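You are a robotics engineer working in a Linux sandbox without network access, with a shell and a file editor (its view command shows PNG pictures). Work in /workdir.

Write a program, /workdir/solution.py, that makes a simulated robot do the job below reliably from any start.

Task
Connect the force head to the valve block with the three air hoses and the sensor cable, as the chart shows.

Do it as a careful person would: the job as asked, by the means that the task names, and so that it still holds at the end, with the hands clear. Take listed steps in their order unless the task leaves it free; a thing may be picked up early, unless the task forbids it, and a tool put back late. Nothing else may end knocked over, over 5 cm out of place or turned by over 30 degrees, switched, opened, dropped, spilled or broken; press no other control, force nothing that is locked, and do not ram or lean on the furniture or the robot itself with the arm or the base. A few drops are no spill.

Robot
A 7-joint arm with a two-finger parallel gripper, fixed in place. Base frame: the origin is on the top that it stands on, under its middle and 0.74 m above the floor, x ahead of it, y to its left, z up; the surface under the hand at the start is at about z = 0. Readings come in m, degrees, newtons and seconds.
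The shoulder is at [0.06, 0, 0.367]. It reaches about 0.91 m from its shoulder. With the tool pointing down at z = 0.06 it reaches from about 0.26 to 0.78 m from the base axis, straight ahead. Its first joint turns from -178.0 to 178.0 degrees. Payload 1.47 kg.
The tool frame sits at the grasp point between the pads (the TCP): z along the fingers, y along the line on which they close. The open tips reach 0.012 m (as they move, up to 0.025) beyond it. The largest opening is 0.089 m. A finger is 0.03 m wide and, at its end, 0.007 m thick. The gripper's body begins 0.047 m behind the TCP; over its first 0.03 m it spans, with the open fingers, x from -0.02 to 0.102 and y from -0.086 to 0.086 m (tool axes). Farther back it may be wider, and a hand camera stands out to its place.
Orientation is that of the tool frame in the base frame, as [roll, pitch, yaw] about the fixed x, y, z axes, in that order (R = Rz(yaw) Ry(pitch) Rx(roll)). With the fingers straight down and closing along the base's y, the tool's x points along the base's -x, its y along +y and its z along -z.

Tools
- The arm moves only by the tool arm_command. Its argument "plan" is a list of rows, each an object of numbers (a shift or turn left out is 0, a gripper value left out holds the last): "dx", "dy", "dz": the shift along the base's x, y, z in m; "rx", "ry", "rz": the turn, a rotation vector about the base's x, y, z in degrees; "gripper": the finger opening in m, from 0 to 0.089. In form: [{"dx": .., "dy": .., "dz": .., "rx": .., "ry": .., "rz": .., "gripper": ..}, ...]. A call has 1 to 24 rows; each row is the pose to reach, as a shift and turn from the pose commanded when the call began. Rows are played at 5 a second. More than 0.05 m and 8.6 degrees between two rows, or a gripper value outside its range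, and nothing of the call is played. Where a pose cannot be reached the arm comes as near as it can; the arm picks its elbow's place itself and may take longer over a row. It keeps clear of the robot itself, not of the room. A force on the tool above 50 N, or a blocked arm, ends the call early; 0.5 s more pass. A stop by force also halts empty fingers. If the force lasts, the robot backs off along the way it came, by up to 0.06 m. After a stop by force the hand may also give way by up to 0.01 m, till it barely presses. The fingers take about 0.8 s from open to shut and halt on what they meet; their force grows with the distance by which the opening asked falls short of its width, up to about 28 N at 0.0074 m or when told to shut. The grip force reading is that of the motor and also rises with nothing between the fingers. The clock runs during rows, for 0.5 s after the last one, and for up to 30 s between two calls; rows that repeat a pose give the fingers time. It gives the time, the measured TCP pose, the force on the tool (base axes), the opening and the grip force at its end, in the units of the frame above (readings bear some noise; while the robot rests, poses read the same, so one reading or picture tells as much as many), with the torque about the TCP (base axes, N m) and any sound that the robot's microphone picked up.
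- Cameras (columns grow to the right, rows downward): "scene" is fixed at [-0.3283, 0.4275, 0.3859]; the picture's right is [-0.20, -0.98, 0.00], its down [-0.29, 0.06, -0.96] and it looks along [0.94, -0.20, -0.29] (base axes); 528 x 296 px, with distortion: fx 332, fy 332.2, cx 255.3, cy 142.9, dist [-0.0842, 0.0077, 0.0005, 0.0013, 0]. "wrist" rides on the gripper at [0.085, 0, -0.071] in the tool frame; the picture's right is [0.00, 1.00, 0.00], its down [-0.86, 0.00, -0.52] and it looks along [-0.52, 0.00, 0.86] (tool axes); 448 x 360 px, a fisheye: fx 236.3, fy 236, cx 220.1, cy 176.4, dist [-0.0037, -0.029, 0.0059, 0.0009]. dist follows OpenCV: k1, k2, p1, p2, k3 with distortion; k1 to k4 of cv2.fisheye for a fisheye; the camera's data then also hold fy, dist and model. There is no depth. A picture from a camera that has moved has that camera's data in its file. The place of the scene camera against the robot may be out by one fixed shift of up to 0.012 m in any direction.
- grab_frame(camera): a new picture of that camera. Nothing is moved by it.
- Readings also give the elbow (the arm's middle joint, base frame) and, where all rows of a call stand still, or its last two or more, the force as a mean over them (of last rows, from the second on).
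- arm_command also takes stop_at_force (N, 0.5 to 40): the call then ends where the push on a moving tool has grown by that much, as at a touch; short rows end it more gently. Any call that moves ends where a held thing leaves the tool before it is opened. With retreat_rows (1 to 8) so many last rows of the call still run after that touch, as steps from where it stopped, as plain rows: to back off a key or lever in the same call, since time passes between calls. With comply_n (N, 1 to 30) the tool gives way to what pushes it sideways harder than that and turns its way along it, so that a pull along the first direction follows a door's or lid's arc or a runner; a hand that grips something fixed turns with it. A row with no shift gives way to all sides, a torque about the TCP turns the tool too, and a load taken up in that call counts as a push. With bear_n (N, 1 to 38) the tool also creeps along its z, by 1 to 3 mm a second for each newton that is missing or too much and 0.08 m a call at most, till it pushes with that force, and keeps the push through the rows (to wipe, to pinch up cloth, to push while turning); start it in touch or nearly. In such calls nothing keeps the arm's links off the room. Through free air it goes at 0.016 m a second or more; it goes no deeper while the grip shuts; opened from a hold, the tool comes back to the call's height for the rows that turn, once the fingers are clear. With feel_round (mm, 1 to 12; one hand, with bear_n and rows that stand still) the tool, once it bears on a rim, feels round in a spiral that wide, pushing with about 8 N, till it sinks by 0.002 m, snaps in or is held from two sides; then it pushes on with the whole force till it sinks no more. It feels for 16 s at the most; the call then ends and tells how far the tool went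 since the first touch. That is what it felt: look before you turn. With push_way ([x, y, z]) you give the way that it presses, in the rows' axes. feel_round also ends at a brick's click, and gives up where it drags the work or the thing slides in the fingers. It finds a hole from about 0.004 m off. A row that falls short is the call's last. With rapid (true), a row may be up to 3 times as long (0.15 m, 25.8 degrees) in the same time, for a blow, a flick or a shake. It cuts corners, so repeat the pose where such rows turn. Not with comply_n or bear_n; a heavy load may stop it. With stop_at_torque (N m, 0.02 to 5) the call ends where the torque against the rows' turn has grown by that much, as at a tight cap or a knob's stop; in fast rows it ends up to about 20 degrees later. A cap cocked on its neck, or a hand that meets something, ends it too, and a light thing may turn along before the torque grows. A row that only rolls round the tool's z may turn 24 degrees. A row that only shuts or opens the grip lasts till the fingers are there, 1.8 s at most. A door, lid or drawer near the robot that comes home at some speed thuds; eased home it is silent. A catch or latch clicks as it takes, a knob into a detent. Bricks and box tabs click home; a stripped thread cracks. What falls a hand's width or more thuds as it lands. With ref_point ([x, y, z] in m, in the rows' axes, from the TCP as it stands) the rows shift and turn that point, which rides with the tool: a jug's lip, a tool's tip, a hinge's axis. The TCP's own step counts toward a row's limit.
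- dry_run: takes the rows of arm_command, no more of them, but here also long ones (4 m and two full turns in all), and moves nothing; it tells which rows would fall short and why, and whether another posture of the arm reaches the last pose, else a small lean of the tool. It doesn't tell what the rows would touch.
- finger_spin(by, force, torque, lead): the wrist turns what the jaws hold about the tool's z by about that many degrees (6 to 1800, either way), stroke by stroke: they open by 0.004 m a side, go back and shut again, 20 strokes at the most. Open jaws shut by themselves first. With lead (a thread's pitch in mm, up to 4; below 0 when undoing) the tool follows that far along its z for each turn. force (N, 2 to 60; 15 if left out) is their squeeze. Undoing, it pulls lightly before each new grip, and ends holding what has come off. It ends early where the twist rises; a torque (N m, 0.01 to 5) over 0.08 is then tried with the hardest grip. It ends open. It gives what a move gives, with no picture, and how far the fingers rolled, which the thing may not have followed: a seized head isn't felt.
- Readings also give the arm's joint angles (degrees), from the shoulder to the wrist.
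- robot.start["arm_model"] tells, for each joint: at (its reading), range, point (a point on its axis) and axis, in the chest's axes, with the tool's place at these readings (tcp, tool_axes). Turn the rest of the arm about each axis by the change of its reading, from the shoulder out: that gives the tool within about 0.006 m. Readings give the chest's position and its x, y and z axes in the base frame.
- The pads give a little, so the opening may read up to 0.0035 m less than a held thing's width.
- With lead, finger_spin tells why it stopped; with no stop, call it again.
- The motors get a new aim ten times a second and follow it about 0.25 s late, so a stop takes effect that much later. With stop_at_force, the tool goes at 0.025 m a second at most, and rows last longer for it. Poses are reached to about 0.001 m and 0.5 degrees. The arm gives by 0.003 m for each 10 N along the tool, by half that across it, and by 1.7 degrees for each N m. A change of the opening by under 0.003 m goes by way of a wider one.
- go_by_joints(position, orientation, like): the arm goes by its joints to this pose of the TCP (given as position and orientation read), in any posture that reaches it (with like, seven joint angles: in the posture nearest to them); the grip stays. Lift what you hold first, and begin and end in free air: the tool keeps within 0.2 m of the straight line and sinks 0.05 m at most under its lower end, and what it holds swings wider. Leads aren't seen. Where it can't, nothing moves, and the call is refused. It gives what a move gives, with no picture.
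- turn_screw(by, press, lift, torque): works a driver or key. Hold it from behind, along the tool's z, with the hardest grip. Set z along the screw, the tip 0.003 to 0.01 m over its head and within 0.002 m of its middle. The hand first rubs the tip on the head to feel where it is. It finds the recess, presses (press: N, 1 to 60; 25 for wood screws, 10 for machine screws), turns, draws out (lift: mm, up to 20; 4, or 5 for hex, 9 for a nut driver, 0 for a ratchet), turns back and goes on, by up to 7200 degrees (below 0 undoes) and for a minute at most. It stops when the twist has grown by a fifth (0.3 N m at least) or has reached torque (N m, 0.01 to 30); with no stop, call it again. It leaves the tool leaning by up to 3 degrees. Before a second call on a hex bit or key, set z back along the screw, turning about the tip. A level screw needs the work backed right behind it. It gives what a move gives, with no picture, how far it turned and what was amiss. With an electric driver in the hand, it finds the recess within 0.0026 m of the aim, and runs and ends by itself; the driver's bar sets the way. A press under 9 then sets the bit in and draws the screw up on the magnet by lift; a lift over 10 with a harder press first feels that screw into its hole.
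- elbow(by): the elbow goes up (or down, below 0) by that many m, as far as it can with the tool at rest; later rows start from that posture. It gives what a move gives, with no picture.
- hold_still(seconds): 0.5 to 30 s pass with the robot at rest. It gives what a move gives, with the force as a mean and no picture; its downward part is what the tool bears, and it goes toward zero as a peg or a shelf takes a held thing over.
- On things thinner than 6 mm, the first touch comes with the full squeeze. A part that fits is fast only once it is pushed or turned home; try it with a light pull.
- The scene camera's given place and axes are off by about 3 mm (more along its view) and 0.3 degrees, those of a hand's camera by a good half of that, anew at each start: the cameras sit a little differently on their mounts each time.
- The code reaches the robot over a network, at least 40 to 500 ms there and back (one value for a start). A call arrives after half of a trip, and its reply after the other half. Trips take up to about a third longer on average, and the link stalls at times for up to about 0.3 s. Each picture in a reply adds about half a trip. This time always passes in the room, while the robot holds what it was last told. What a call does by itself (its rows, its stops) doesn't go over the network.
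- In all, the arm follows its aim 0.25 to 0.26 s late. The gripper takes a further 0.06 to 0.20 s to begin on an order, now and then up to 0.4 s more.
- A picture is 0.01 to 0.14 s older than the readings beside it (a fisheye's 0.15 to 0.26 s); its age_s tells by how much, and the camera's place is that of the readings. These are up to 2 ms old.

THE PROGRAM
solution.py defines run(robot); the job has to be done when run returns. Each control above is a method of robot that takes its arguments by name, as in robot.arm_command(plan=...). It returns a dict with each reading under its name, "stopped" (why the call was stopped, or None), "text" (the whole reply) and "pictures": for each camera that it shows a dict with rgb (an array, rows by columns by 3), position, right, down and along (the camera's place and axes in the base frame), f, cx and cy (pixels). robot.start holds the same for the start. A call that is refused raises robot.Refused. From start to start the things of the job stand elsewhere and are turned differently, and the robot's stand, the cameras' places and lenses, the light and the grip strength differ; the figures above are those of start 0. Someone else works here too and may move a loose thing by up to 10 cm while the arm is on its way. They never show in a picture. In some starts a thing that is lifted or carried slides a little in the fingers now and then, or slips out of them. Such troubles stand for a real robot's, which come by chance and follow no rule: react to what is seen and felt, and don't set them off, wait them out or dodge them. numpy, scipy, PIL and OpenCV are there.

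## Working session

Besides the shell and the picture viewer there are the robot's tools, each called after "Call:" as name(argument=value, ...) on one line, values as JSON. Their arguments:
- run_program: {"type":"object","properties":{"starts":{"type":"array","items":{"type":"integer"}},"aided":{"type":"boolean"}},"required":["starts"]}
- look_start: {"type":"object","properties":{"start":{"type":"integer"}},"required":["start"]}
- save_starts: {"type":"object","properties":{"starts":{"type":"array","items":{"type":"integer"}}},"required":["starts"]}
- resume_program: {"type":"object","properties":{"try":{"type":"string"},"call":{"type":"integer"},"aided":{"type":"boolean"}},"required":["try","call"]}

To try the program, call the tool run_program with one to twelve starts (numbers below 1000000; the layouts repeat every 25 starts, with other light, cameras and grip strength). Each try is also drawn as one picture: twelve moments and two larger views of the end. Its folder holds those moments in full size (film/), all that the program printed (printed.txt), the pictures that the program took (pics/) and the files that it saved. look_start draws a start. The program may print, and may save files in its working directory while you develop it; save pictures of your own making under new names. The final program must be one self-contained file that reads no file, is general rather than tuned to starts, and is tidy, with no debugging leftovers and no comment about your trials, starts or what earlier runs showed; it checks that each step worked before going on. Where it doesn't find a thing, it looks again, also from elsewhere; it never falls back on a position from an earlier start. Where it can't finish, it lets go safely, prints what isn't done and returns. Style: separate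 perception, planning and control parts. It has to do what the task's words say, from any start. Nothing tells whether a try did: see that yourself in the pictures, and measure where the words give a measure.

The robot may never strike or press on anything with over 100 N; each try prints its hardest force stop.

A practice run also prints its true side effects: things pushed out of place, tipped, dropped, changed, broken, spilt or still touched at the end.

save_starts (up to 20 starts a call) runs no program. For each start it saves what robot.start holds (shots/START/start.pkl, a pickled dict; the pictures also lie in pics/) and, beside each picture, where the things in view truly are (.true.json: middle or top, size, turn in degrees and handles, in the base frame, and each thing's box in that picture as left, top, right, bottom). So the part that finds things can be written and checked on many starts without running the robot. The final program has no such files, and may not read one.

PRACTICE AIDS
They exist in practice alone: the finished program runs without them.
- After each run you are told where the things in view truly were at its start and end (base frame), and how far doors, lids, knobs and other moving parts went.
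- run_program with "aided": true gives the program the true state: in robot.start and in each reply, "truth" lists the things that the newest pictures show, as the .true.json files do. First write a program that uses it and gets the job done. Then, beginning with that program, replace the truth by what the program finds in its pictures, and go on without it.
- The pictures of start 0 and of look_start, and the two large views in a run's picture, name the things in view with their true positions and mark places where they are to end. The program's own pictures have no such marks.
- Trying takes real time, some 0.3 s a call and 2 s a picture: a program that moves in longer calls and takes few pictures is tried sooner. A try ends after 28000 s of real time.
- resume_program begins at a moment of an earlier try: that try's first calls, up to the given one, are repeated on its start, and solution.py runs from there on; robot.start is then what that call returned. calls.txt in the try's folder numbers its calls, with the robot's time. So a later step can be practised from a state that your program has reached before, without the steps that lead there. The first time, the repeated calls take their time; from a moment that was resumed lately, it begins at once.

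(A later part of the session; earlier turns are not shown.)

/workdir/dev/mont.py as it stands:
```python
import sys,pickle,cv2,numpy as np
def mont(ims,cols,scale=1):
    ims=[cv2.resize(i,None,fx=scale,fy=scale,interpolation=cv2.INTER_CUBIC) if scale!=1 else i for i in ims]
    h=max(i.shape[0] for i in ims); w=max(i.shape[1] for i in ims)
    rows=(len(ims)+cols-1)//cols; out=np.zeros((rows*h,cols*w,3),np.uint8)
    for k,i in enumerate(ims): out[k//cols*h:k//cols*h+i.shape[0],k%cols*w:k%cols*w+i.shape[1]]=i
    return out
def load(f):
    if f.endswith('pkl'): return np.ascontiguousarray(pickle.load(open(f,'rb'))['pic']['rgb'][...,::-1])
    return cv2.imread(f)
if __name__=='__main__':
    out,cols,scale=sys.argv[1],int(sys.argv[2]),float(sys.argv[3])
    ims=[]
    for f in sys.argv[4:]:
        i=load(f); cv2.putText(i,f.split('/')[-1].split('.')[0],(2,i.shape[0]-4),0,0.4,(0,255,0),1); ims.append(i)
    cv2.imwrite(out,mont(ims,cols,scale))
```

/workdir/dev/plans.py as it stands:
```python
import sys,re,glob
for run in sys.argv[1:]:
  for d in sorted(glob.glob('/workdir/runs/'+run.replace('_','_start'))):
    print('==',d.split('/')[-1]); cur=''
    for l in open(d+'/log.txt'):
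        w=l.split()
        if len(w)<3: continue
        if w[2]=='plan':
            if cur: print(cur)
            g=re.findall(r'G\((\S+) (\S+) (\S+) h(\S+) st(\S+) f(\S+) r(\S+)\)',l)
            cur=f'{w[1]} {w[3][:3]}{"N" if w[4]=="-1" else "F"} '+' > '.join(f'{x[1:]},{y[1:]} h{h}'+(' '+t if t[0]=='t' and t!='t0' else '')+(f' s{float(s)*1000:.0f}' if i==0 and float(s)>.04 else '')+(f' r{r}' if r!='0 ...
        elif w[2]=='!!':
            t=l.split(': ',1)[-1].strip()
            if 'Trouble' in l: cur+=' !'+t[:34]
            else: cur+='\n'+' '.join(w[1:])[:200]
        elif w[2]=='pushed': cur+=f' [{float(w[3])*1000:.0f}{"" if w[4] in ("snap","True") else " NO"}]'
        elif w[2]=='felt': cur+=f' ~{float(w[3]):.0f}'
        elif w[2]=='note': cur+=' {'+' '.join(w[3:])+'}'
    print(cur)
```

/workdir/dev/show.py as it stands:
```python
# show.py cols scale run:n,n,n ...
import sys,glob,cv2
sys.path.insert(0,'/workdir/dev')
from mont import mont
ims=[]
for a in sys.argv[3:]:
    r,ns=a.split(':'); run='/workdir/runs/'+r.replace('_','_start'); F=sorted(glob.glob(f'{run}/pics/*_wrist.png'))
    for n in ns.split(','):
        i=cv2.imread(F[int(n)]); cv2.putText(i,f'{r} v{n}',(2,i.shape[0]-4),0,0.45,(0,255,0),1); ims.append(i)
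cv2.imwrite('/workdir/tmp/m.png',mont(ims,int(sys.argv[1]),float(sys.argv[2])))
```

Call:
run_program(starts=[301,302,303,304,305,306,307,312,313,314,316,317])

```text
start 301: the program ran to its end; ended at 415 s after 208 calls; force stops 0; side effects: none; picture: runs/020_start301/film.png
truly, at the start (base frame, m): red air hose middle [0.466, 0.37, 0.004]; red coupling middle [0.724, 0.383, 0.007], turned 89.0 degrees; red coupling middle [0.208, 0.358, 0.007], turned 88.0 degrees; blue air hose middle [0.447, 0.301, 0.004]; blue coupling middle [0.705, 0.308, 0.007], turned 88.0 degrees; blue coupling middle [0.189, 0.293, 0.007], turned 87.0 degrees; yellow sensor cable middle [0.558, 0.234, 0.003]; yellow connector middle [0.301, 0.252, 0.007], turned 84.0 degrees; black air hose middle [0.412, 0.183, 0.004]; black coupling middle [0.668, 0.213, 0.007], turned 92.0 degrees; black coupling middle [0.156, 0.153, 0.007], turned 92.0 degrees
truly, at the end (base frame, m): red air hose middle [0.474, 0.243, 0.031]; red coupling middle [0.589, 0.117, 0.055], turned 87.0 degrees; red coupling middle [0.361, 0.117, 0.055], turned 77.0 degrees; blue air hose middle [0.496, 0.218, 0.044]; blue coupling middle [0.673, 0.117, 0.055], turned 72.0 degrees; blue coupling middle [0.319, 0.117, 0.055], turned 80.0 degrees; yellow sensor cable middle [0.483, 0.248, 0.027]; yellow connector middle [0.547, 0.117, 0.055], turned 52.0 degrees; yellow connector middle [0.403, 0.117, 0.055], turned -159.0 degrees; black air hose middle [0.453, 0.216, 0.032]; black coupling middle [0.63, 0.118, 0.055], turned 163.0 degrees; black coupling middle [0.277, 0.117, 0.055], turned 91.0 degrees
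Done: all four leads are connected as the chart shows.

start 302: the program ran to its end; ended at 537 s after 243 calls; force stops 0; side effects: none; picture: runs/020_start302/film.png
truly, at the start (base frame, m): red air hose middle [0.556, 0.331, 0.004]; red coupling middle [0.813, 0.306, 0.007], turned 82.0 degrees; red coupling middle [0.299, 0.352, 0.007], turned 88.0 degrees; blue air hose middle [0.535, 0.322, 0.005]; blue coupling middle [0.791, 0.353, 0.007], turned 104.0 degrees; blue coupling middle [0.279, 0.299, 0.007], turned 83.0 degrees; yellow sensor cable middle [0.406, 0.247, 0.003]; yellow connector middle [0.664, 0.242, 0.007], turned 87.0 degrees; yellow connector middle [0.148, 0.254, 0.007], turned 87.0 degrees; black air hose middle [0.499, 0.191, 0.004]; black coupling middle [0.753, 0.235, 0.007], turned 96.0 degrees
truly, at the end (base frame, m): red air hose middle [0.476, 0.244, 0.035]; red coupling middle [0.589, 0.117, 0.055], turned -112.0 degrees; red coupling middle [0.361, 0.117, 0.055], turned 62.0 degrees; blue air hose middle [0.496, 0.218, 0.04]; blue coupling middle [0.672, 0.118, 0.055], turned 159.0 degrees; blue coupling middle [0.319, 0.117, 0.055], turned 114.0 degrees; yellow sensor cable middle [0.467, 0.249, 0.031]; yellow connector middle [0.547, 0.117, 0.055], turned -180.0 degrees; yellow connector middle [0.403, 0.117, 0.055], turned 112.0 degrees; black air hose middle [0.455, 0.216, 0.034]; black coupling middle [0.631, 0.117, 0.055], turned 178.0 degrees; black coupling middle [0.277, 0.117, 0.055], turned -180.0 degrees
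Done: all four leads are connected as the chart shows.

start 303: the program ran to its end; ended at 596 s after 287 calls; force stops 0; side effects: none; picture: runs/020_start303/film.png
truly, at the start (base frame, m): red air hose middle [0.41, 0.352, 0.005]; red coupling middle [0.668, 0.355, 0.008], turned 178.0 degrees; red coupling middle [0.152, 0.342, 0.007], turned 87.0 degrees; blue air hose middle [0.516, 0.338, 0.004]; blue coupling middle [0.771, 0.379, 0.007], turned 95.0 degrees; blue coupling middle [0.262, 0.296, 0.007], turned 94.0 degrees; yellow sensor cable middle [0.595, 0.202, 0.003]; yellow connector middle [0.85, 0.239, 0.007], turned 96.0 degrees; yellow connector middle [0.339, 0.166, 0.007], turned 97.0 degrees; black air hose middle [0.564, 0.272, 0.004]; black coupling middle [0.816, 0.325, 0.007], turned 98.0 degrees; black coupling middle [0.311, 0.219, 0.007], turned 98.0 degrees
truly, at the end (base frame, m): red air hose middle [0.476, 0.243, 0.033]; red coupling middle [0.589, 0.117, 0.055], turned 17.0 degrees; red coupling middle [0.361, 0.117, 0.055], turned 96.0 degrees; blue air hose middle [0.494, 0.218, 0.037]; blue coupling middle [0.672, 0.117, 0.055], turned 171.0 degrees; blue coupling middle [0.319, 0.117, 0.055], turned 24.0 degrees; yellow sensor cable middle [0.477, 0.247, 0.025]; yellow connector middle [0.547, 0.117, 0.055], turned 5.0 degrees; yellow connector middle [0.403, 0.117, 0.055], turned 0.0 degrees; black air hose middle [0.453, 0.219, 0.041]; black coupling middle [0.63, 0.117, 0.055], turned -162.0 degrees; black coupling middle [0.277, 0.117, 0.055], turned 37.0 degrees
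Done: all four leads are connected as the chart shows.

start 304: the program ran to its end; ended at 804 s after 325 calls; force stops 0; side effects: none; picture: runs/020_start304/film.png
truly, at the start (base frame, m): red air hose middle [0.415, 0.362, 0.004]; red coupling middle [0.672, 0.353, 0.007], turned 84.0 degrees; red coupling middle [0.157, 0.371, 0.007], turned 84.0 degrees; blue air hose middle [0.567, 0.208, 0.005]; blue coupling middle [0.822, 0.244, 0.007], turned 96.0 degrees; blue coupling middle [0.313, 0.161, 0.008], turned -168.0 degrees; yellow sensor cable middle [0.385, 0.191, 0.003]; yellow connector middle [0.637, 0.135, 0.007], turned 77.0 degrees; yellow connector middle [0.134, 0.247, 0.007], turned 81.0 degrees; black air hose middle [0.489, 0.233, 0.004]; black coupling middle [0.746, 0.255, 0.007], turned 88.0 degrees; black coupling middle [0.232, 0.207, 0.008], turned -173.0 degrees
truly, at the end (base frame, m): red air hose middle [0.493, 0.239, 0.027]; red coupling middle [0.589, 0.118, 0.055], turned 37.0 degrees; red coupling middle [0.361, 0.118, 0.054], turned 70.0 degrees; blue air hose middle [0.497, 0.217, 0.04]; blue coupling middle [0.672, 0.117, 0.055], turned 5.0 degrees; blue coupling middle [0.319, 0.117, 0.055], turned -123.0 degrees; yellow sensor cable middle [0.49, 0.22, 0.042]; yellow connector middle [0.547, 0.117, 0.055], turned 115.0 degrees; yellow connector middle [0.403, 0.118, 0.055], turned 30.0 degrees; black air hose middle [0.455, 0.218, 0.039]; black coupling middle [0.63, 0.118, 0.055], turned 3.0 degrees; black coupling middle [0.278, 0.117, 0.055], turned -2.0 degrees
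Trouble with the black lead's plug on the far block: a move was stopped: stopped in row 10: the held thing left the tool; the commanded pose is now the measured one.
Done: all four leads are connected as the chart shows.

start 305: the program ran to its end; ended at 611 s after 255 calls; force stops 0; side effects: none; picture: runs/020_start305/film.png
truly, at the start (base frame, m): red air hose middle [0.381, 0.225, 0.004]; red coupling middle [0.639, 0.233, 0.007], turned 90.0 degrees; red coupling middle [0.123, 0.223, 0.007], turned 84.0 degrees; blue air hose middle [0.562, 0.321, 0.004]; blue coupling middle [0.82, 0.323, 0.007], turned 87.0 degrees; blue coupling middle [0.304, 0.318, 0.007], turned 86.0 degrees; yellow sensor cable middle [0.509, 0.148, 0.003]; yellow connector middle [0.251, 0.162, 0.007], turned 85.0 degrees; black air hose middle [0.592, 0.204, 0.004]; black coupling middle [0.336, 0.171, 0.007], turned 90.0 degrees
truly, at the end (base frame, m): red air hose middle [0.47, 0.244, 0.039]; red coupling middle [0.589, 0.117, 0.055], turned -6.0 degrees; red coupling middle [0.361, 0.117, 0.055], turned 100.0 degrees; blue air hose middle [0.489, 0.213, 0.043]; blue coupling middle [0.672, 0.118, 0.055], turned 179.0 degrees; blue coupling middle [0.319, 0.117, 0.055], turned 77.0 degrees; yellow sensor cable middle [0.475, 0.247, 0.027]; yellow connector middle [0.547, 0.117, 0.055], turned -180.0 degrees; yellow connector middle [0.403, 0.117, 0.055], turned 179.0 degrees; black air hose middle [0.459, 0.218, 0.044]; black coupling middle [0.63, 0.118, 0.055], turned 3.0 degrees; black coupling middle [0.277, 0.117, 0.055], turned -1.0 degrees
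Done: all four leads are connected as the chart shows.

start 306: the program ran to its end; ended at 959 s after 391 calls; force stops 0; side effects: none; picture: runs/020_start306/film.png
truly, at the start (base frame, m): red air hose middle [0.441, 0.364, 0.004]; red coupling middle [0.698, 0.345, 0.007], turned 82.0 degrees; red coupling middle [0.184, 0.384, 0.007], turned 81.0 degrees; blue air hose middle [0.465, 0.287, 0.004]; blue coupling middle [0.722, 0.304, 0.007], turned 90.0 degrees; blue coupling middle [0.207, 0.268, 0.007], turned 89.0 degrees; yellow sensor cable middle [0.469, 0.145, 0.003]; yellow connector middle [0.726, 0.129, 0.007], turned 85.0 degrees; yellow connector middle [0.211, 0.162, 0.007], turned 85.0 degrees; black air hose middle [0.566, 0.241, 0.004]; black coupling middle [0.311, 0.202, 0.007], turned 94.0 degrees
truly, at the end (base frame, m): red air hose middle [0.476, 0.241, 0.026]; red coupling middle [0.589, 0.117, 0.055], turned -38.0 degrees; red coupling middle [0.361, 0.117, 0.055], turned 93.0 degrees; blue air hose middle [0.497, 0.219, 0.041]; blue coupling middle [0.673, 0.117, 0.055], turned -149.0 degrees; blue coupling middle [0.32, 0.118, 0.055], turned 55.0 degrees; yellow sensor cable middle [0.474, 0.245, 0.034]; yellow connector middle [0.403, 0.117, 0.055], turned 30.0 degrees; yellow connector middle [0.547, 0.117, 0.055], turned -40.0 degrees; black air hose middle [0.453, 0.218, 0.038]; black coupling middle [0.63, 0.117, 0.055], turned 36.0 degrees; black coupling middle [0.278, 0.118, 0.055], turned 68.0 degrees
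Trouble with the yellow lead's plug on the near block: a move was stopped: stopped in row 8: the held thing left the tool; the commanded pose is now the measured one.
Trouble with the red lead's plug on the far block: a move was stopped: stopped in row 10: the held thing left the tool; the commanded pose is now the measured one.
Trouble with the black lead's plug on the far block: the plug did not come to lie between the fingers.
Trouble with the blue lead's plug on the far block: the fingers came down on something.
Done: all four leads are connected as the chart shows.

start 307: the program ran to its end; ended at 512 s after 248 calls; force stops 0; side effects: none; picture: runs/020_start307/film.png
truly, at the start (base frame, m): red air hose middle [0.547, 0.315, 0.004]; red coupling middle [0.804, 0.286, 0.007], turned 80.0 degrees; red coupling middle [0.291, 0.345, 0.007], turned 79.0 degrees; blue air hose middle [0.541, 0.2, 0.005]; blue coupling middle [0.797, 0.217, 0.007], turned 85.0 degrees; blue coupling middle [0.287, 0.158, 0.008], turned -167.0 degrees; yellow sensor cable middle [0.384, 0.197, 0.003]; yellow connector middle [0.635, 0.153, 0.007], turned 94.0 degrees; yellow connector middle [0.133, 0.247, 0.007], turned 83.0 degrees; black air hose middle [0.458, 0.243, 0.004]; black coupling middle [0.715, 0.23, 0.007], turned 83.0 degrees; black coupling middle [0.201, 0.264, 0.007], turned 79.0 degrees
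truly, at the end (base frame, m): red air hose middle [0.474, 0.243, 0.036]; red coupling middle [0.589, 0.117, 0.055], turned -175.0 degrees; red coupling middle [0.361, 0.117, 0.055], turned 117.0 degrees; blue air hose middle [0.495, 0.218, 0.038]; blue coupling middle [0.673, 0.117, 0.055], turned -179.0 degrees; blue coupling middle [0.319, 0.117, 0.055], turned 179.0 degrees; yellow sensor cable middle [0.484, 0.246, 0.025]; yellow connector middle [0.547, 0.117, 0.055], turned 179.0 degrees; yellow connector middle [0.403, 0.117, 0.055], turned 26.0 degrees; black air hose middle [0.454, 0.219, 0.039]; black coupling middle [0.63, 0.117, 0.055], turned 176.0 degrees; black coupling middle [0.277, 0.117, 0.055], turned 78.0 degrees
Done: all four leads are connected as the chart shows.

start 312: the program ran to its end; ended at 636 s after 292 calls; force stops 0; side effects: none; picture: runs/020_start312/film.png
truly, at the start (base frame, m): red air hose middle [0.364, 0.275, 0.005]; red coupling middle [0.617, 0.223, 0.007], turned -101.0 degrees; red coupling middle [0.113, 0.334, 0.007], turned 78.0 degrees; blue air hose middle [0.398, 0.294, 0.004]; blue coupling middle [0.653, 0.317, 0.007], turned 83.0 degrees; blue coupling middle [0.144, 0.248, 0.007], turned 91.0 degrees; yellow sensor cable middle [0.526, 0.154, 0.003]; yellow connector middle [0.269, 0.14, 0.007], turned 91.0 degrees; black air hose middle [0.509, 0.265, 0.006]; black coupling middle [0.258, 0.206, 0.007], turned 105.0 degrees
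truly, at the end (base frame, m): red air hose middle [0.475, 0.243, 0.031]; red coupling middle [0.589, 0.117, 0.055], turned -179.0 degrees; red coupling middle [0.361, 0.117, 0.055], turned 179.0 degrees; blue air hose middle [0.496, 0.218, 0.042]; blue coupling middle [0.673, 0.117, 0.055], turned 143.0 degrees; blue coupling middle [0.319, 0.117, 0.055], turned 51.0 degrees; yellow sensor cable middle [0.469, 0.244, 0.027]; yellow connector middle [0.547, 0.117, 0.055], turned 1.0 degrees; yellow connector middle [0.403, 0.117, 0.055], turned 0.0 degrees; black air hose middle [0.452, 0.219, 0.04]; black coupling middle [0.63, 0.118, 0.055], turned 139.0 degrees; black coupling middle [0.277, 0.117, 0.055], turned 83.0 degrees
Trouble with the yellow lead's plug on the far block: a move was stopped: stopped in row 7: the held thing left the tool; the commanded pose is now the measured one.
Trouble with the black lead's plug on the far block: a move was stopped: stopped in row 9: the held thing left the tool; the commanded pose is now the measured one.
Done: all four leads are connected as the chart shows.

start 313: the program ran to its end; ended at 1352 s after 618 calls; force stops 0; side effects: al black hose a on the floor; al black hose b on the floor; picture: runs/020_start313/film.png
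truly, at the start (base frame, m): red air hose middle [0.404, 0.287, 0.006]; red coupling middle [0.655, 0.345, 0.007], turned 84.0 degrees; red coupling middle [0.159, 0.206, 0.008], turned -158.0 degrees; blue air hose middle [0.395, 0.278, 0.005]; blue coupling middle [0.623, 0.372, 0.008], turned -55.0 degrees; blue coupling middle [0.146, 0.292, 0.007], turned 74.0 degrees; yellow sensor cable middle [0.581, 0.151, 0.003]; yellow connector middle [0.836, 0.12, 0.007], turned 86.0 degrees; yellow connector middle [0.326, 0.181, 0.007], turned 88.0 degrees; black air hose middle [0.492, 0.155, 0.005]; black coupling middle [0.745, 0.191, 0.007], turned 114.0 degrees; black coupling middle [0.235, 0.161, 0.007], turned 76.0 degrees
truly, at the end (base frame, m): red air hose middle [0.34, 0.345, -0.002]; red coupling middle [0.344, 0.461, -0.184], turned -167.0 degrees; red coupling middle [0.36, 0.119, 0.055], turned 1.0 degrees; blue air hose middle [0.496, 0.218, 0.048]; blue coupling middle [0.672, 0.117, 0.055], turned 1.0 degrees; blue coupling middle [0.319, 0.118, 0.055], turned -146.0 degrees; yellow sensor cable middle [0.474, 0.249, 0.028]; yellow connector middle [0.547, 0.117, 0.055], turned -180.0 degrees; yellow connector middle [0.403, 0.117, 0.055], turned 52.0 degrees; black air hose middle [0.286, 0.619, -0.735]; black coupling middle [0.502, 0.758, -0.733], turned -61.0 degrees
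with the black lead's plug on the near block: it cannot be taken where it was seen.
Trouble with the black lead's plug on the near block: the fingers came down on something.
Trouble with the black lead's plug on the near block: the hose caught or slipped.
Trouble with the red lead's plug on the far block: the hose caught or slipped.
Trouble with the red lead's plug on the far block: the hose caught or slipped.
Trouble with the red lead's plug on the far block: it cannot be taken where it was seen.
Trouble with the red lead's plug on the far block: it cannot be taken where it was seen.
Trouble with the red lead's plug on the far block: it cannot be taken where it was seen.
Trouble with the red lead's plug on the far block: it cannot be taken where it was seen.
Trouble with the red lead's plug on the far block: it cannot be taken where it was seen.
Trouble with the red lead's plug on the far block: it cannot be taken where it was seen.
Trouble with the red lead's plug on the far block: it cannot be taken where it was seen.
Trouble with the red lead's plug on the far block: it cannot be taken where it was seen.
Trouble with the red lead's plug on the far block: it cannot be taken where it was seen.
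Trouble with the red lead's plug on the far block: it cannot be taken where it was seen.
Trouble with the red lead's plug on the far block: it cannot be taken where it was seen.
Trouble with the red lead's plug on the far block: it cannot be taken where it was seen.
Trouble with the red lead's plug on the far block: it cannot be taken where it was seen.
Trouble with the red lead's plug on the far block: it cannot be taken where it was seen.
Trouble with the red lead's plug on the far block: it cannot be taken where it was seen.
Trouble with the red lead's plug on the far block: it cannot be taken where it was seen.
Trouble with the red lead's plug on the far block: it cannot be taken where it was seen.
Trouble with the red lead's plug on the far block: it cannot be taken where it was seen.
Trouble with the red lead's plug on the far block: it cannot be taken where it was seen.
Trouble with the red lead's plug on the far block: it cannot be taken where it was seen.
Trouble with the red lead's plug on the far block: it cannot be taken where it was seen.
Trouble with the red lead's plug on the far block: it cannot be taken where it was seen.
Not done: the black lead's plug on the near block; the red lead's plug on the far block; the black lead's plug on the far block

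start 314: the program ran to its end; ended at 526 s after 251 calls; force stops 0; side effects: none; picture: runs/020_start314/film.png
truly, at the start (base frame, m): red air hose middle [0.398, 0.332, 0.004]; red coupling middle [0.654, 0.37, 0.007], turned 95.0 degrees; red coupling middle [0.143, 0.294, 0.007], turned 94.0 degrees; blue air hose middle [0.353, 0.191, 0.005]; blue coupling middle [0.606, 0.142, 0.008], turned 164.0 degrees; blue coupling middle [0.097, 0.229, 0.007], turned 72.0 degrees; yellow sensor cable middle [0.563, 0.166, 0.003]; yellow connector middle [0.821, 0.182, 0.007], turned 94.0 degrees; yellow connector middle [0.306, 0.147, 0.007], turned 94.0 degrees; black air hose middle [0.556, 0.282, 0.004]; black coupling middle [0.814, 0.277, 0.007], turned 85.0 degrees; black coupling middle [0.298, 0.286, 0.007], turned 85.0 degrees
truly, at the end (base frame, m): red air hose middle [0.475, 0.243, 0.03]; red coupling middle [0.589, 0.118, 0.055], turned 178.0 degrees; red coupling middle [0.361, 0.117, 0.055], turned 86.0 degrees; blue air hose middle [0.494, 0.219, 0.042]; blue coupling middle [0.672, 0.118, 0.055], turned -180.0 degrees; blue coupling middle [0.319, 0.117, 0.055], turned 179.0 degrees; yellow sensor cable middle [0.488, 0.246, 0.027]; yellow connector middle [0.547, 0.117, 0.055], turned 180.0 degrees; yellow connector middle [0.403, 0.117, 0.055], turned 115.0 degrees; black air hose middle [0.453, 0.219, 0.045]; black coupling middle [0.63, 0.117, 0.055], turned 124.0 degrees; black coupling middle [0.277, 0.118, 0.055], turned 66.0 degrees
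Done: all four leads are connected as the chart shows.

start 316: the program ran to its end; ended at 458 s after 207 calls; force stops 0; side effects: none; picture: runs/020_start316/film.png
truly, at the start (base frame, m): red air hose middle [0.389, 0.326, 0.004]; red coupling middle [0.647, 0.332, 0.007], turned 88.0 degrees; red coupling middle [0.131, 0.32, 0.007], turned 87.0 degrees; blue air hose middle [0.519, 0.278, 0.004]; blue coupling middle [0.262, 0.303, 0.007], turned 79.0 degrees; yellow sensor cable middle [0.547, 0.168, 0.003]; yellow connector middle [0.805, 0.172, 0.007], turned 89.0 degrees; yellow connector middle [0.289, 0.164, 0.007], turned 89.0 degrees; black air hose middle [0.492, 0.212, 0.004]; black coupling middle [0.75, 0.204, 0.007], turned 84.0 degrees; black coupling middle [0.234, 0.22, 0.007], turned 84.0 degrees
truly, at the end (base frame, m): red air hose middle [0.474, 0.243, 0.033]; red coupling middle [0.589, 0.117, 0.055], turned 175.0 degrees; red coupling middle [0.361, 0.117, 0.055], turned 37.0 degrees; blue air hose middle [0.495, 0.218, 0.045]; blue coupling middle [0.673, 0.117, 0.055], turned 158.0 degrees; blue coupling middle [0.319, 0.117, 0.055], turned 77.0 degrees; yellow sensor cable middle [0.475, 0.247, 0.029]; yellow connector middle [0.547, 0.117, 0.055], turned 2.0 degrees; yellow connector middle [0.403, 0.117, 0.055], turned 1.0 degrees; black air hose middle [0.453, 0.217, 0.033]; black coupling middle [0.63, 0.117, 0.055], turned 175.0 degrees; black coupling middle [0.277, 0.117, 0.055], turned 91.0 degrees
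Done: all four leads are connected as the chart shows.

start 317: the program ran to its end; ended at 608 s after 281 calls; force stops 0; side effects: none; picture: runs/020_start317/film.png
truly, at the start (base frame, m): red air hose middle [0.386, 0.227, 0.004]; red coupling middle [0.644, 0.227, 0.007], turned 88.0 degrees; red coupling middle [0.129, 0.225, 0.007], turned 89.0 degrees; blue air hose middle [0.552, 0.297, 0.004]; blue coupling middle [0.804, 0.349, 0.007], turned 99.0 degrees; blue coupling middle [0.296, 0.271, 0.007], turned 82.0 degrees; yellow sensor cable middle [0.574, 0.183, 0.003]; yellow connector middle [0.828, 0.227, 0.007], turned 95.0 degrees; yellow connector middle [0.32, 0.148, 0.007], turned 98.0 degrees; black air hose middle [0.488, 0.199, 0.005]; black coupling middle [0.237, 0.156, 0.007], turned 105.0 degrees
truly, at the end (base frame, m): red air hose middle [0.474, 0.241, 0.028]; red coupling middle [0.589, 0.117, 0.055], turned 173.0 degrees; red coupling middle [0.361, 0.117, 0.055], turned 90.0 degrees; blue air hose middle [0.495, 0.216, 0.036]; blue coupling middle [0.672, 0.118, 0.055], turned -140.0 degrees; blue coupling middle [0.32, 0.118, 0.055], turned 13.0 degrees; yellow sensor cable middle [0.452, 0.246, 0.03]; yellow connector middle [0.547, 0.117, 0.055], turned 75.0 degrees; yellow connector middle [0.403, 0.118, 0.055], turned 0.0 degrees; black air hose middle [0.455, 0.216, 0.033]; black coupling middle [0.631, 0.117, 0.055], turned 174.0 degrees; black coupling middle [0.277, 0.117, 0.055], turned 68.0 degrees
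Trouble with the red lead's plug on the near block: a move was stopped: stopped in row 8: the held thing left the tool; the commanded pose is now the measured one.
Trouble with the yellow lead's plug on the far block: the hose caught or slipped.
Done: all four leads are connected as the chart shows.
```

```bash
cd /workdir && cp -r src src_v4 && python dev/plans.py '020_*'
```

```text
== 020_start301
v10 blaN .210,.156 h-183 s77 > .267,.193 h-183
v12 yelN .311,.251 h-182 ~11 [20]
v16 redN .219,.357 h-179 ~13 [15]
v20 bluN .199,.292 h-179 ~11 [15]
v24 blaN .229,.195 h-183 ~8 [14]
v28 yelF .805,.215 h-16 t20 ~12 [19]
v32 redF .722,.384 h9 t20 ~12 [22]
v36 blaF .684,.211 h-18 r-8 ~10 [16]
v40 bluF .684,.318 h-10 ~11 [18]
v45 !! Done: all four leads are connected as the chart shows.
== 020_start302
v10 yelN .199,.251 h-182 s77 > .267,.249 h-182
v12 blaN .457,.179 h-169 s237 > .486,.197 h-184
v14 yelN .213,.242 h-161 ~2 ~0 ~1 ~11 [15]
v18 redN .311,.350 h-182 ~12 [14]
v22 bluN .288,.298 h-177 ~10 [14]
v26 blaN .287,.219 h-187 ~9 [12]
v30 yelF .725,.249 h-29 t7 ~11 [15]
v34 blaF .677,.224 h-17 r-8 ~1 ~11 [16]
v38 redF .729,.326 h-9 t20 r30 ~12 [20]
v42 bluF .648,.335 h23 s77 > .681,.262 h-9
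v44 bluF .724,.254 h-4 t7 ~12 [18]
v49 !! Done: all four leads are connected as the chart shows.
== 020_start303
v10 yelN .455,.179 h-174 s141 > .539,.190 h-189
v12 yelN .435,.208 h-189 ~12 [16]
v16 redN .162,.342 h-179 ~11 [20]
v20 bluN .272,.297 h-172 ~13 [18]
v24 blaN .323,.221 h-168 r60 ~9 [15]
v28 yelF .717,.265 h-5 s133 > .687,.239 h-36
v30 yelF .767,.185 h-40 t14 ~14 [22]
v34 redF .670,.364 h-13 t20 r50 ~11 [18 NO]
v42 bluF .628,.391 h16 s77 > .680,.263 h-9
v44 blaF .651,.327 h-5 ~-0 ~-0 ~-0 ~0 ~-0 ~10 [18]
v48 redF .641,.227 h-48 s85 > .703,.214 h-27
v50 redF .747,.189 h-30 t7 ~12 [22]
v54 bluF .695,.288 h-14 ~11 [17]
v59 !! Done: all four leads are connected as the chart shows.
== 020_start304
v10 bluN .473,.194 h-169 s189 > .460,.202 h-199
v12 redN .166,.371 h-184 ~11 [15]
v16 yelN .207,.233 h-194 s101 > .253,.281 h-209
v18 yelN .200,.313 h-214 ~2 ~10 [16]
v22 blaN .504,.221 h-155 s293 > .512,.224 h-170
v25 blaN .261,.210 h-182 ~4 [11 NO] {reseat 0.0073 snap}
v32 bluN .461,.185 h-194 s141 > .582,.212 h-194
v34 bluN .478,.229 h-188 ~12 [16]
v38 yelF .531,.186 h-25 s149 > .694,.215 h-24
v41 redF .669,.372 h-128 s85 > .674,.330 h-195
v43 yelF .760,.170 h-33 t7 ~11 [15]
v47 blaF .656,.299 h-6 !a move was stopped: stopped in row
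v50 redF .756,.350 h6 t20 ~13 [17]
v55 bluF .700,.269 h-16 ~10 [15]
v59 blaF .612,.305 h-1 s77 > .638,.262 h-9
v61 blaF .679,.257 h-6 r-8 ~9 [14]
v66 !! Done: all four leads are connected as the chart shows.
== 020_start305
v10 yelN .476,.153 h-186 s253 > .486,.258 h-186
v12 redN .197,.222 h-175 s101 > .289,.220 h-175
v14 blaN .428,.182 h-169 s117 > .485,.268 h-184
v16 yelN .339,.311 h-207 ~12 [18]
v20 bluN .313,.346 h-190 ~13 [16]
v25 redN .224,.216 h-179 ~13 [16]
v29 blaN .405,.275 h-186 r40 ~10 [14]
v34 yelF .693,.186 h-34 s133 > .718,.206 h-18
v36 yelF .811,.175 h-19 t20 ~11 [23]
v40 redF .715,.256 h-26 ~11 [16]
v44 bluF .698,.346 h10 t7 ~11 [17]
v48 blaF .653,.295 h-5 ~8 [13]
v53 !! Done: all four leads are connected as the chart shows.
== 020_start306
v10 yelN .485,.145 h-13 s301 > .519,.204 h-13
v12 yelN .361,.228 h-125 r-8 !a move was stopped: stopped in row
v15 blaN .320,.199 h-176 ~8 [16]
v19 redN .193,.381 h-187 r40 ~10 [18]
v23 bluN .216,.267 h-177 ~11 [17]
v28 yelN .640,.242 h-235 s365 > .633,.225 h-205
v34 yelF .666,.250 h-38 s77 > .236,.231 h-158
v36 yelF .498,.267 h-111 s77 > .503,.201 h-171
v38 yelF .503,.200 h-136 s77 > .268,.288 h-151
v40 yelF .274,.278 h-112 s77 > .235,.295 h-172
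v43 yelF .262,.319 h47 r50 ~0 ~8 [18]
v47 redF .724,.341 h-4 t20 r40 !a move was stopped: stopped in row
v50 redF .735,.324 h-6 t20 r30 ~13 [21]
v54 blaF .673,.294 h0 t14 r60 !the plug did not come to lie betwe
v59 bluF .656,.331 h-14 r-8 !the fingers came down on something
v61 blaF .631,.294 h-0 s77 > .638,.261 h-9
v63 blaF .679,.252 h-11 ~9 [20]
v67 bluF .608,.343 h-16 s85 > .673,.259 h-9
v69 bluF .728,.248 h-6 t7 ~10 [22]
v75 yelN .207,.381 h-257 r10 ~11 [19]
v80 !! Done: all four leads are connected as the chart shows.
== 020_start307
v10 yelN .247,.229 h-190 s141 > .330,.217 h-175
v12 bluN .401,.180 h-170 s141 > .391,.288 h-185
v14 yelN .224,.203 h-166 ~11 [14]
v18 redN .302,.343 h-188 ~12 [14]
v22 bluN .285,.299 h-186 ~3 ~0 ~10 [14]
v26 blaN .212,.262 h-185 ~0 ~-2 ~8 [12]
v30 yelF .669,.180 h-47 s133 > .720,.207 h-18
v32 yelF .810,.178 h-19 t20 ~11 [20]
v36 redF .739,.301 h-8 t14 ~1 ~11 [15]
v40 bluF .706,.266 h-19 t7 r20 ~12 [16]
v44 blaF .646,.273 h-25 ~9 [13]
v49 !! Done: all four leads are connected as the chart shows.
== 020_start312
v10 yelN .457,.153 h-168 s213 > .475,.170 h-198
v12 yelN .313,.235 h-219 ~-1 ~8 [20]
v16 redN .123,.332 h-193 ~-0 ~-0 ~-0 ~0 ~-0 ~-1 ~-0 ~9 [19]
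v20 bluN .196,.256 h-169 s77 > .267,.197 h-169
v22 bluN .226,.184 h-160 ~11 [14]
v26 blaN .260,.256 h-175 ~7 [14] ~0 ~0 ~10 [20]
v30 yelF .801,.148 h-5 t14 !a move was stopped: stopped in row
v34 yelF .789,.129 h-25 t14 ~11 [18]
v38 blaF .671,.308 h-6 !a move was stopped: stopped in row
v41 redF .690,.209 h-44 ~11 [19]
v45 bluF .683,.362 h5 t7 ~11 [20]
v49 blaF .623,.317 h9 s77 > .640,.262 h-9
v51 blaF .681,.256 h-13 r-8 ~8 [19]
v56 !! Done: all four leads are connected as the chart shows.
== 020_start313
v10 blaN .470,.142 h-176 s261 > .496,.219 h-191
v13 blaN .445,.352 h-186 s77 > .430,.344 h-186 !it cannot be taken where it was se
v17 redN .207,.224 h-158 s77 > .263,.206 h-158
v21 bluN .208,.269 h-193 s93 > .293,.260 h-193
v25 yelN .336,.181 h-178 ~14 [19]
v31 redN .259,.197 h-167 ~11 [19]
v37 bluN .235,.271 h-189 ~2 ~12 [19]
v43 blaN .497,.330 h-152 s149 > .450,.352 h-167 !it cannot be taken where it was se
v47 blaN .640,.371 h-156 s277 > .645,.319 h-186 !it cannot be taken where it was se
v51 blaN .475,.313 h-140 s101 > .451,.349 h-155 !the fingers came down on something
v55 blaN .495,.329 h-151 s109 > .456,.357 h-166 !the hose caught or slipped.
v68 yelF .802,.131 h-24 t20 ~11 [23]
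v74 redF .381,.371 h-120 s291 > .521,.247 h-203 !the hose caught or slipped.
v79 bluF .554,.377 h-22 r50 ~10 [19]
v91 redF .317,.395 h14 s229 > .569,.260 h-18 !the hose caught or slipped.
v96 redF .291,.389 h-107 s267 > .535,.271 h-186 !it cannot be taken where it was se
v100 redF .289,.365 h-88 s291 > .513,.270 h-180 !it cannot be taken where it was se
v104 redF .291,.389 h-105 s267 > .535,.271 h-186 !it cannot be taken where it was se
v108 redF .289,.365 h-91 s291 > .513,.270 h-180 !it cannot be taken where it was se
v112 redF .291,.389 h-108 s267 > .535,.271 h-186 !it cannot be taken where it was se
v116 redF .289,.365 h-89 s291 > .513,.270 h-180 !it cannot be taken where it was se
v140 redF .291,.389 h-109 s267 > .535,.271 h-186 !it cannot be taken where it was se
v144 redF .289,.365 h-88 s291 > .513,.270 h-180 !it cannot be taken where it was se
v148 redF .290,.389 h-105 s267 > .535,.271 h-186 !it cannot be taken where it was se
v152 redF .289,.365 h-89 s291 > .513,.270 h-180 !it cannot be taken where it was se
v156 redF .291,.389 h-104 s267 > .535,.271 h-186 !it cannot be taken where it was se
v160 redF .289,.365 h-89 s291 > .513,.270 h-180 !it cannot be taken where it was se
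v164 redF .291,.389 h-104 s267 > .535,.271 h-186 !it cannot be taken where it was se
v168 redF .289,.365 h-90 s291 > .513,.270 h-180 !it cannot be taken where it was se
v192 redF .291,.389 h-105 s267 > .535,.271 h-186 !it cannot be taken where it was se
v196 redF .288,.365 h-89 s291 > .513,.270 h-180 !it cannot be taken where it was se
v200 redF .289,.395 h-120 s259 > .540,.275 h-186 !it cannot be taken where it was se
v204 redF .289,.365 h-90 s291 > .513,.270 h-180 !it cannot be taken where it was se
v208 redF .290,.389 h-104 s267 > .535,.271 h-186 !it cannot be taken where it was se
v212 redF .289,.365 h-85 s291 > .513,.270 h-180 !it cannot be taken where it was se
v216 redF .290,.389 h-104 s267 > .535,.271 h-186 !it cannot be taken where it was se
v220 redF .289,.365 h-87 s291 > .513,.270 h-180 !it cannot be taken where it was se
v226 !! Not done: the black lead's plug on the near block; the red lead's plug on the far block; the black lead's plug on the far block
== 020_start314
v10 redN .196,.301 h-170 s77 > .192,.319 h-185
v12 bluN .197,.216 h-185 s125 > .315,.209 h-185
v14 yelN .447,.154 h-159 s165 > .518,.207 h-174
v17 yelN .537,.210 h-174 s189 > .573,.215 h-189
v19 yelN .423,.241 h-172 ~11 [17]
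v23 redN .147,.324 h-188 ~11 [16]
v27 bluN .230,.228 h-189 ~12 [16]
v31 blaN .311,.286 h-182 ~9 [15]
v35 yelF .826,.168 h-6 t20 ~13 [22]
v39 redF .712,.371 h-0 t14 r-8 ~13 [21]
v43 blaF .657,.309 h-12 ~11 [20]
v47 bluF .693,.268 h-23 ~12 [20]
v52 !! Done: all four leads are connected as the chart shows.
== 020_start316
v10 yelN .468,.166 h-174 s205 > .462,.181 h-204
v12 yelN .307,.249 h-206 ~13 [17]
v16 redN .141,.320 h-180 ~13 [17]
v20 bluN .272,.302 h-186 ~13 [17]
v24 blaN .246,.220 h-182 ~9 [15]
v28 yelF .804,.155 h-11 t20 ~12 [23]
v32 redF .704,.335 h-16 t14 ~12 [21]
v36 blaF .680,.215 h-19 r-8 ~9 [16]
v40 bluF .671,.298 h-20 ~11 [16]
v45 !! Done: all four leads are connected as the chart shows.
== 020_start317
v10 blaN .318,.184 h-161 s109 > .312,.191 h-191
v12 redN .244,.231 h-180 s141 > .342,.227 h-195
v14 redN .235,.255 h-196 !a move was stopped: stopped in row
v17 redN .268,.242 h-190 s77 > .310,.226 h-190
v19 redN .269,.234 h-191 ~10 [14]
v23 blaN .238,.204 h-191 ~9 [12]
v27 yelN .458,.167 h-166 s165 > .593,.225 h-166
v29 yelN .533,.179 h-103 ~11 [15]
v33 bluN .306,.271 h-182 ~1 ~9 [15]
v37 bluF .702,.339 h4 t7 ~10 [14]
v41 yelF .519,.303 h-16 s293 > .564,.240 h-15 !the hose caught or slipped.
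v43 yelF .758,.219 h-11 t20 r50 ~11 [23]
v47 redF .752,.252 h-13 t14 ~11 [22]
v51 blaF .682,.249 h-7 r-8 ~8 [14]
v56 !! Done: all four leads are connected as the chart shows.
```

View /workdir/runs/020_start313/film.png

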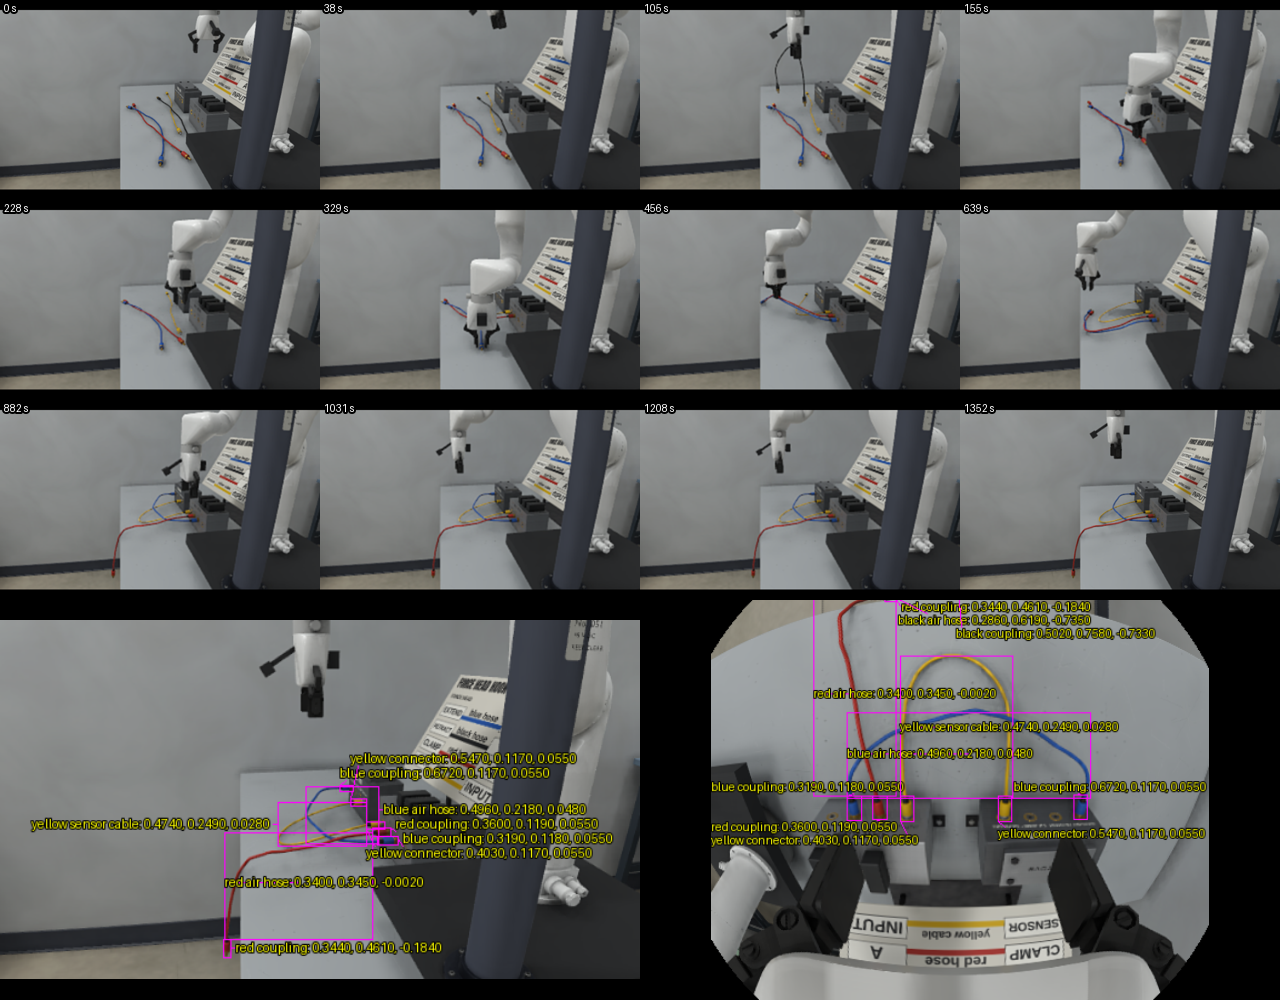

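```bash
cd /workdir && sed -n 1,30p runs/020_start313/log.txt | cut -c1-260; python dev/drift.py 020_313 70 150; cat runs/020_start313/printed.txt | head -5; grep -n -i "thud\|heard" runs/020_start313/replies.txt | head -20; ls runs/020_start313/film
```

```text
t42 v10    option yellow 3.67 0.0000 [0.0000 1.50 2.10] Plug([0.33 0.18 0.0075] h178.8 s0.42) G(0.335 0.181 t0 h-181 st0.035 f-181 r0) None
t42 v10    option red 1.23 0.0000 [0.30 0.45 0.45] Plug([0.16 0.21 0.0075] h-158.7 s0.43) G(0.207 0.224 t0 h-159 st0.077 f-159 r0) G(0.263 0.221 t0 h-159 st0.077 f-159 r0)
t42 v10    option blue 1.79 0.0000 [0.30 1.33 0.45] Plug([0.15 0.29 0.0075] h163.9 s0.57) G(0.208 0.270 t0 h-195 st0.093 f-195 r0) G(0.278 0.275 t0 h-195 st0.093 f-195 r0)
t42 v10    option black 0.78 0.0000 [0.0000 0.45 0.14] Plug([0.24 0.16 0.0075] h174.3 s0.52) G(0.470 0.142 t0 h-176 st0.261 f-176 r0) G(0.496 0.219 t0 h-191 st0.261 f-191 r0)
t42 v10 plan black -1 G(0.470 0.142 t0 h-176 st0.261 f-176 r0) G(0.496 0.219 t0 h-191 st0.261 f-191 r0)
t50 v11 seen G(0.470 0.142 t0 h-175 st0.261 f-175 r0) 2.57 [34.10 11.80 -14.70 135.90 5.40 32.80 10.80]
t57 v11 down 0.1000 0.0000 [0.10 -1.00 0.0000]
t60 v11 grip [0.47 0.14 0.0260] 0.0055
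t105 v13    option yellow 1.57 0.0000 [0.0000 1.50 0.0000] Plug([0.33 0.18 0.0075] h179.9 s0.40) G(0.335 0.181 t0 h-180 st0.035 f-180 r0) None
t105 v13    option red 0.81 0.0000 [0.30 0.45 0.0000] Plug([0.16 0.21 0.0075] h-158.6 s0.41) G(0.207 0.225 t0 h-159 st0.077 f-159 r0) G(0.263 0.222 t0 h-159 st0.077 f-159 r0)
t105 v13    option blue 1.78 0.0000 [0.30 1.33 0.45] Plug([0.14 0.29 0.0075] h164.5 s0.54) G(0.209 0.271 t0 h-194 st0.093 f-194 r0) G(0.278 0.276 t0 h-194 st0.093 f-194 r0)
t105 v13    option black 0.10 0.0000 [0.0000 0.45 0.14] None G(0.445 0.352 t0 h-186 st0.077 f-186 r0) G(0.430 0.344 t0 h-186 st0.077 f-186 r0)
t105 v13 plan black -1 G(0.445 0.352 t0 h-186 st0.077 f-186 r0) G(0.430 0.344 t0 h-186 st0.077 f-186 r0)
t114 v14 seen None None [53.60 24.60 -11.70 116.70 7.80 39.30 42.20]
t114 v14 !! Trouble with the black lead's plug on the near block: it cannot be taken where it was seen.
t130 v17    option yellow 1.57 0.0000 [0.0000 1.50] Plug([0.33 0.18 0.0075] h-177.7 s0.39) G(0.336 0.181 t0 h-178 st0.035 f-178 r0) None
t130 v17    option red 0.80 0.0000 [0.30 0.45] Plug([0.16 0.21 0.0075] h-159.2 s0.42) G(0.207 0.224 t0 h-158 st0.077 f-158 r0) G(0.263 0.206 t0 h-158 st0.077 f-158 r0)
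t130 v17    option blue 1.33 0.0000 [0.30 1.33] Plug([0.14 0.29 0.0075] h164.4 s0.57) G(0.209 0.271 t0 h-193 st0.093 f-193 r0) G(0.278 0.276 t0 h-193 st0.093 f-193 r0)
t130 v17 plan red -1 G(0.207 0.224 t0 h-158 st0.077 f-158 r0) G(0.263 0.206 t0 h-158 st0.077 f-158 r0)
t137 v18 seen G(0.207 0.225 t0 h-164 st0.077 f-158 r0) 1.62 [47.80 -17.80 10.40 169.60 6.60 27.80 30.30]
t143 v18 down 0.40 0.0000 [0.30 -0.30 0.50]
t145 v18 grip [0.21 0.22 0.0262] 0.0054
t176 v21    option yellow 1.57 0.0000 [0.0000 0.0000 1.50] Plug([0.33 0.18 0.0075] h-178.2 s0.42) G(0.336 0.181 t0 h-178 st0.035 f-178 r0) None
t176 v21    option red 3.32 0.0000 [1.00 1.50 1.50] Plug([0.21 0.19 0.0075] h-160.2 s0.46) G(0.223 0.192 t0 h-160 st0.035 f-160 r0) None
t176 v21    option blue 0.81 0.0000 [0.30 0.73 0.0000] Plug([0.15 0.29 0.0075] h164.2 s0.56) G(0.208 0.269 t0 h-193 st0.093 f-193 r0) G(0.293 0.260 t0 h-193 st0.093 f-193 r0)
t176 v21    option black 3.38 6.12 [0.0000 0.30 1.33] None G(0.594 0.333 t0 h-133 st0.229 f-144 r0) G(0.637 0.308 t0 h-133 st0.229 f-144 r0)
t176 v21 plan blue -1 G(0.208 0.269 t0 h-193 st0.093 f-193 r0) G(0.293 0.260 t0 h-193 st0.093 f-193 r0)
t184 v22 seen G(0.209 0.271 t0 h-195 st0.093 f-195 r0) 1.56 [51.00 -9.40 10.80 161.70 4.10 27.60 71.00]
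t190 v22 down 0.30 0.0000 [0.30 -0.80 0.0000]
t193 v22 grip [0.21 0.27 0.0252] 0.0052
   76 0.512 0.200 0.291 h-184 None {F10}                   d( -0.8   0.5   0.0) dh -0.4 r -0.2 t -0.1 f[0.0, -0.3, 0.2] w0.0055 
   90 0.496 0.219 0.045 h-191 None {F10}                   d(  0.7   0.1   0.3) dh  0.1 r -0.2 t -0.4 f[-0.2, 0.4, 0.3] w0.0055 
   91 0.496 0.219 0.029 h-191 None {F4}                    d(  0.3  -0.4  -1.3) dh  0.2 r -0.2 t -0.3 f[0.9, -0.2, 0.7] w0.0055 
   93 0.496 0.219 0.029 h-191 0.024 {}                     d( -0.1  -0.5  -0.8) dh  0.1 r -0.2 t -0.3 f[0.1, -0.8, 0.2] w0.0234 
   95 0.496 0.219 0.160 h-191 None {}                      d( -1.0  -1.0  -0.6) dh  0.1 r -0.2 t -0.4 f[-0.5, -0.1, -0.3] w0.0234 
   99 0.314 0.276 0.220 h-90 0.089 {}                      d(  0.2  -0.2  -1.0) dh  0.2 r -0.2 t -0.1 f[-0.1, 0.4, 0.0] w0.089 
  105 0.474 0.256 0.300 h-90 0.089 {}                      d(  0.9  -0.9  -0.2) dh  0.1 r -0.2 t -0.1 f[0.1, 0.0, -0.5] w0.089 
  114 0.445 0.352 0.150 h-186 0.018 {}                     d( -0.4  -1.3  -0.4) dh  0.6 r -0.2 t -0.0 f[-0.5, 0.5, 0.1] w0.0176 
  120 0.314 0.276 0.220 h-90 0.089 {}                      d(  0.5  -0.6   0.1) dh  0.0 r -0.3 t -0.3 f[0.0, -0.3, 0.3] w0.0889 heard: thud, thud, thud
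  124 0.474 0.256 0.300 h-90 0.089 {}                      d( -0.2  -0.1  -1.2) dh -0.1 r -0.3 t -0.3 f[-0.8, -0.6, 0.2] w0.0889 
  130 0.634 0.276 0.220 h-90 0.089 {}                      d(  0.0   0.0   0.8) dh  0.0 r  0.0 t -0.0 f[0.4, 0.6, 0.3] w0.0889 
  137 0.207 0.224 0.150 h-158 0.018 {}                     d(  1.2  -1.2  -0.4) dh -0.3 r -0.1 t -0.3 f[-0.2, -0.1, 0.5] w0.0177 
  139 0.207 0.225 0.050 h-164 None {}                      d( -0.9  -0.7   0.4) dh  0.3 r  0.1 t -0.0 f[0.1, 0.5, -1.0] w0.0177 
  141 0.207 0.225 0.030 h-164 None {F5}                    d( -0.2   0.4   0.4) dh  0.3 r  0.1 t -0.0 f[-0.7, -0.8, 0.0] w0.0177 
  143 0.207 0.225 0.021 h-164 None {F3}                    d( -0.1  -0.1   4.4) dh  0.3 r  0.1 t -0.1 f[0.3, -0.3, 0.5] w0.0177 stopped in row 6: FORCE/line
  144 0.207 0.225 0.026 h-164 None {}                      d( -0.2  -0.3   0.3) dh  0.3 r  0.1 t -0.1 f[-0.8, 0.1, -0.3] w0.0177 
  145 0.207 0.225 0.026 h-164 0.0 {}                       d( -0.1  -0.3   0.2) dh  0.3 r  0.1 t -0.1 f[0.0, 0.6, 0.0] w0.0054 
Trouble with the black lead's plug on the near block: it cannot be taken where it was seen.
Trouble with the black lead's plug on the near block: it cannot be taken where it was seen.
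Trouble with the black lead's plug on the near block: it cannot be taken where it was seen.
Trouble with the black lead's plug on the near block: the fingers came down on something.
Trouble with the black lead's plug on the near block: the hose caught or slipped.
370:heard: thud, thud, thud
913:heard: snap
1160:heard: snap
1434:heard: snap
2245:heard: snap
2709:heard: snap
00_0s.png
01_38s.png
02_105s.png
03_155s.png
04_228s.png
05_329s.png
06_456s.png
07_639s.png
08_882s.png
09_1031s.png
10_1208s.png
11_1352s.png
```

```bash
cd /workdir && python dev/show.py 3 1.0 020_313:10,11,12,13,14,15,41,42,43
```

```text
(no output)
```

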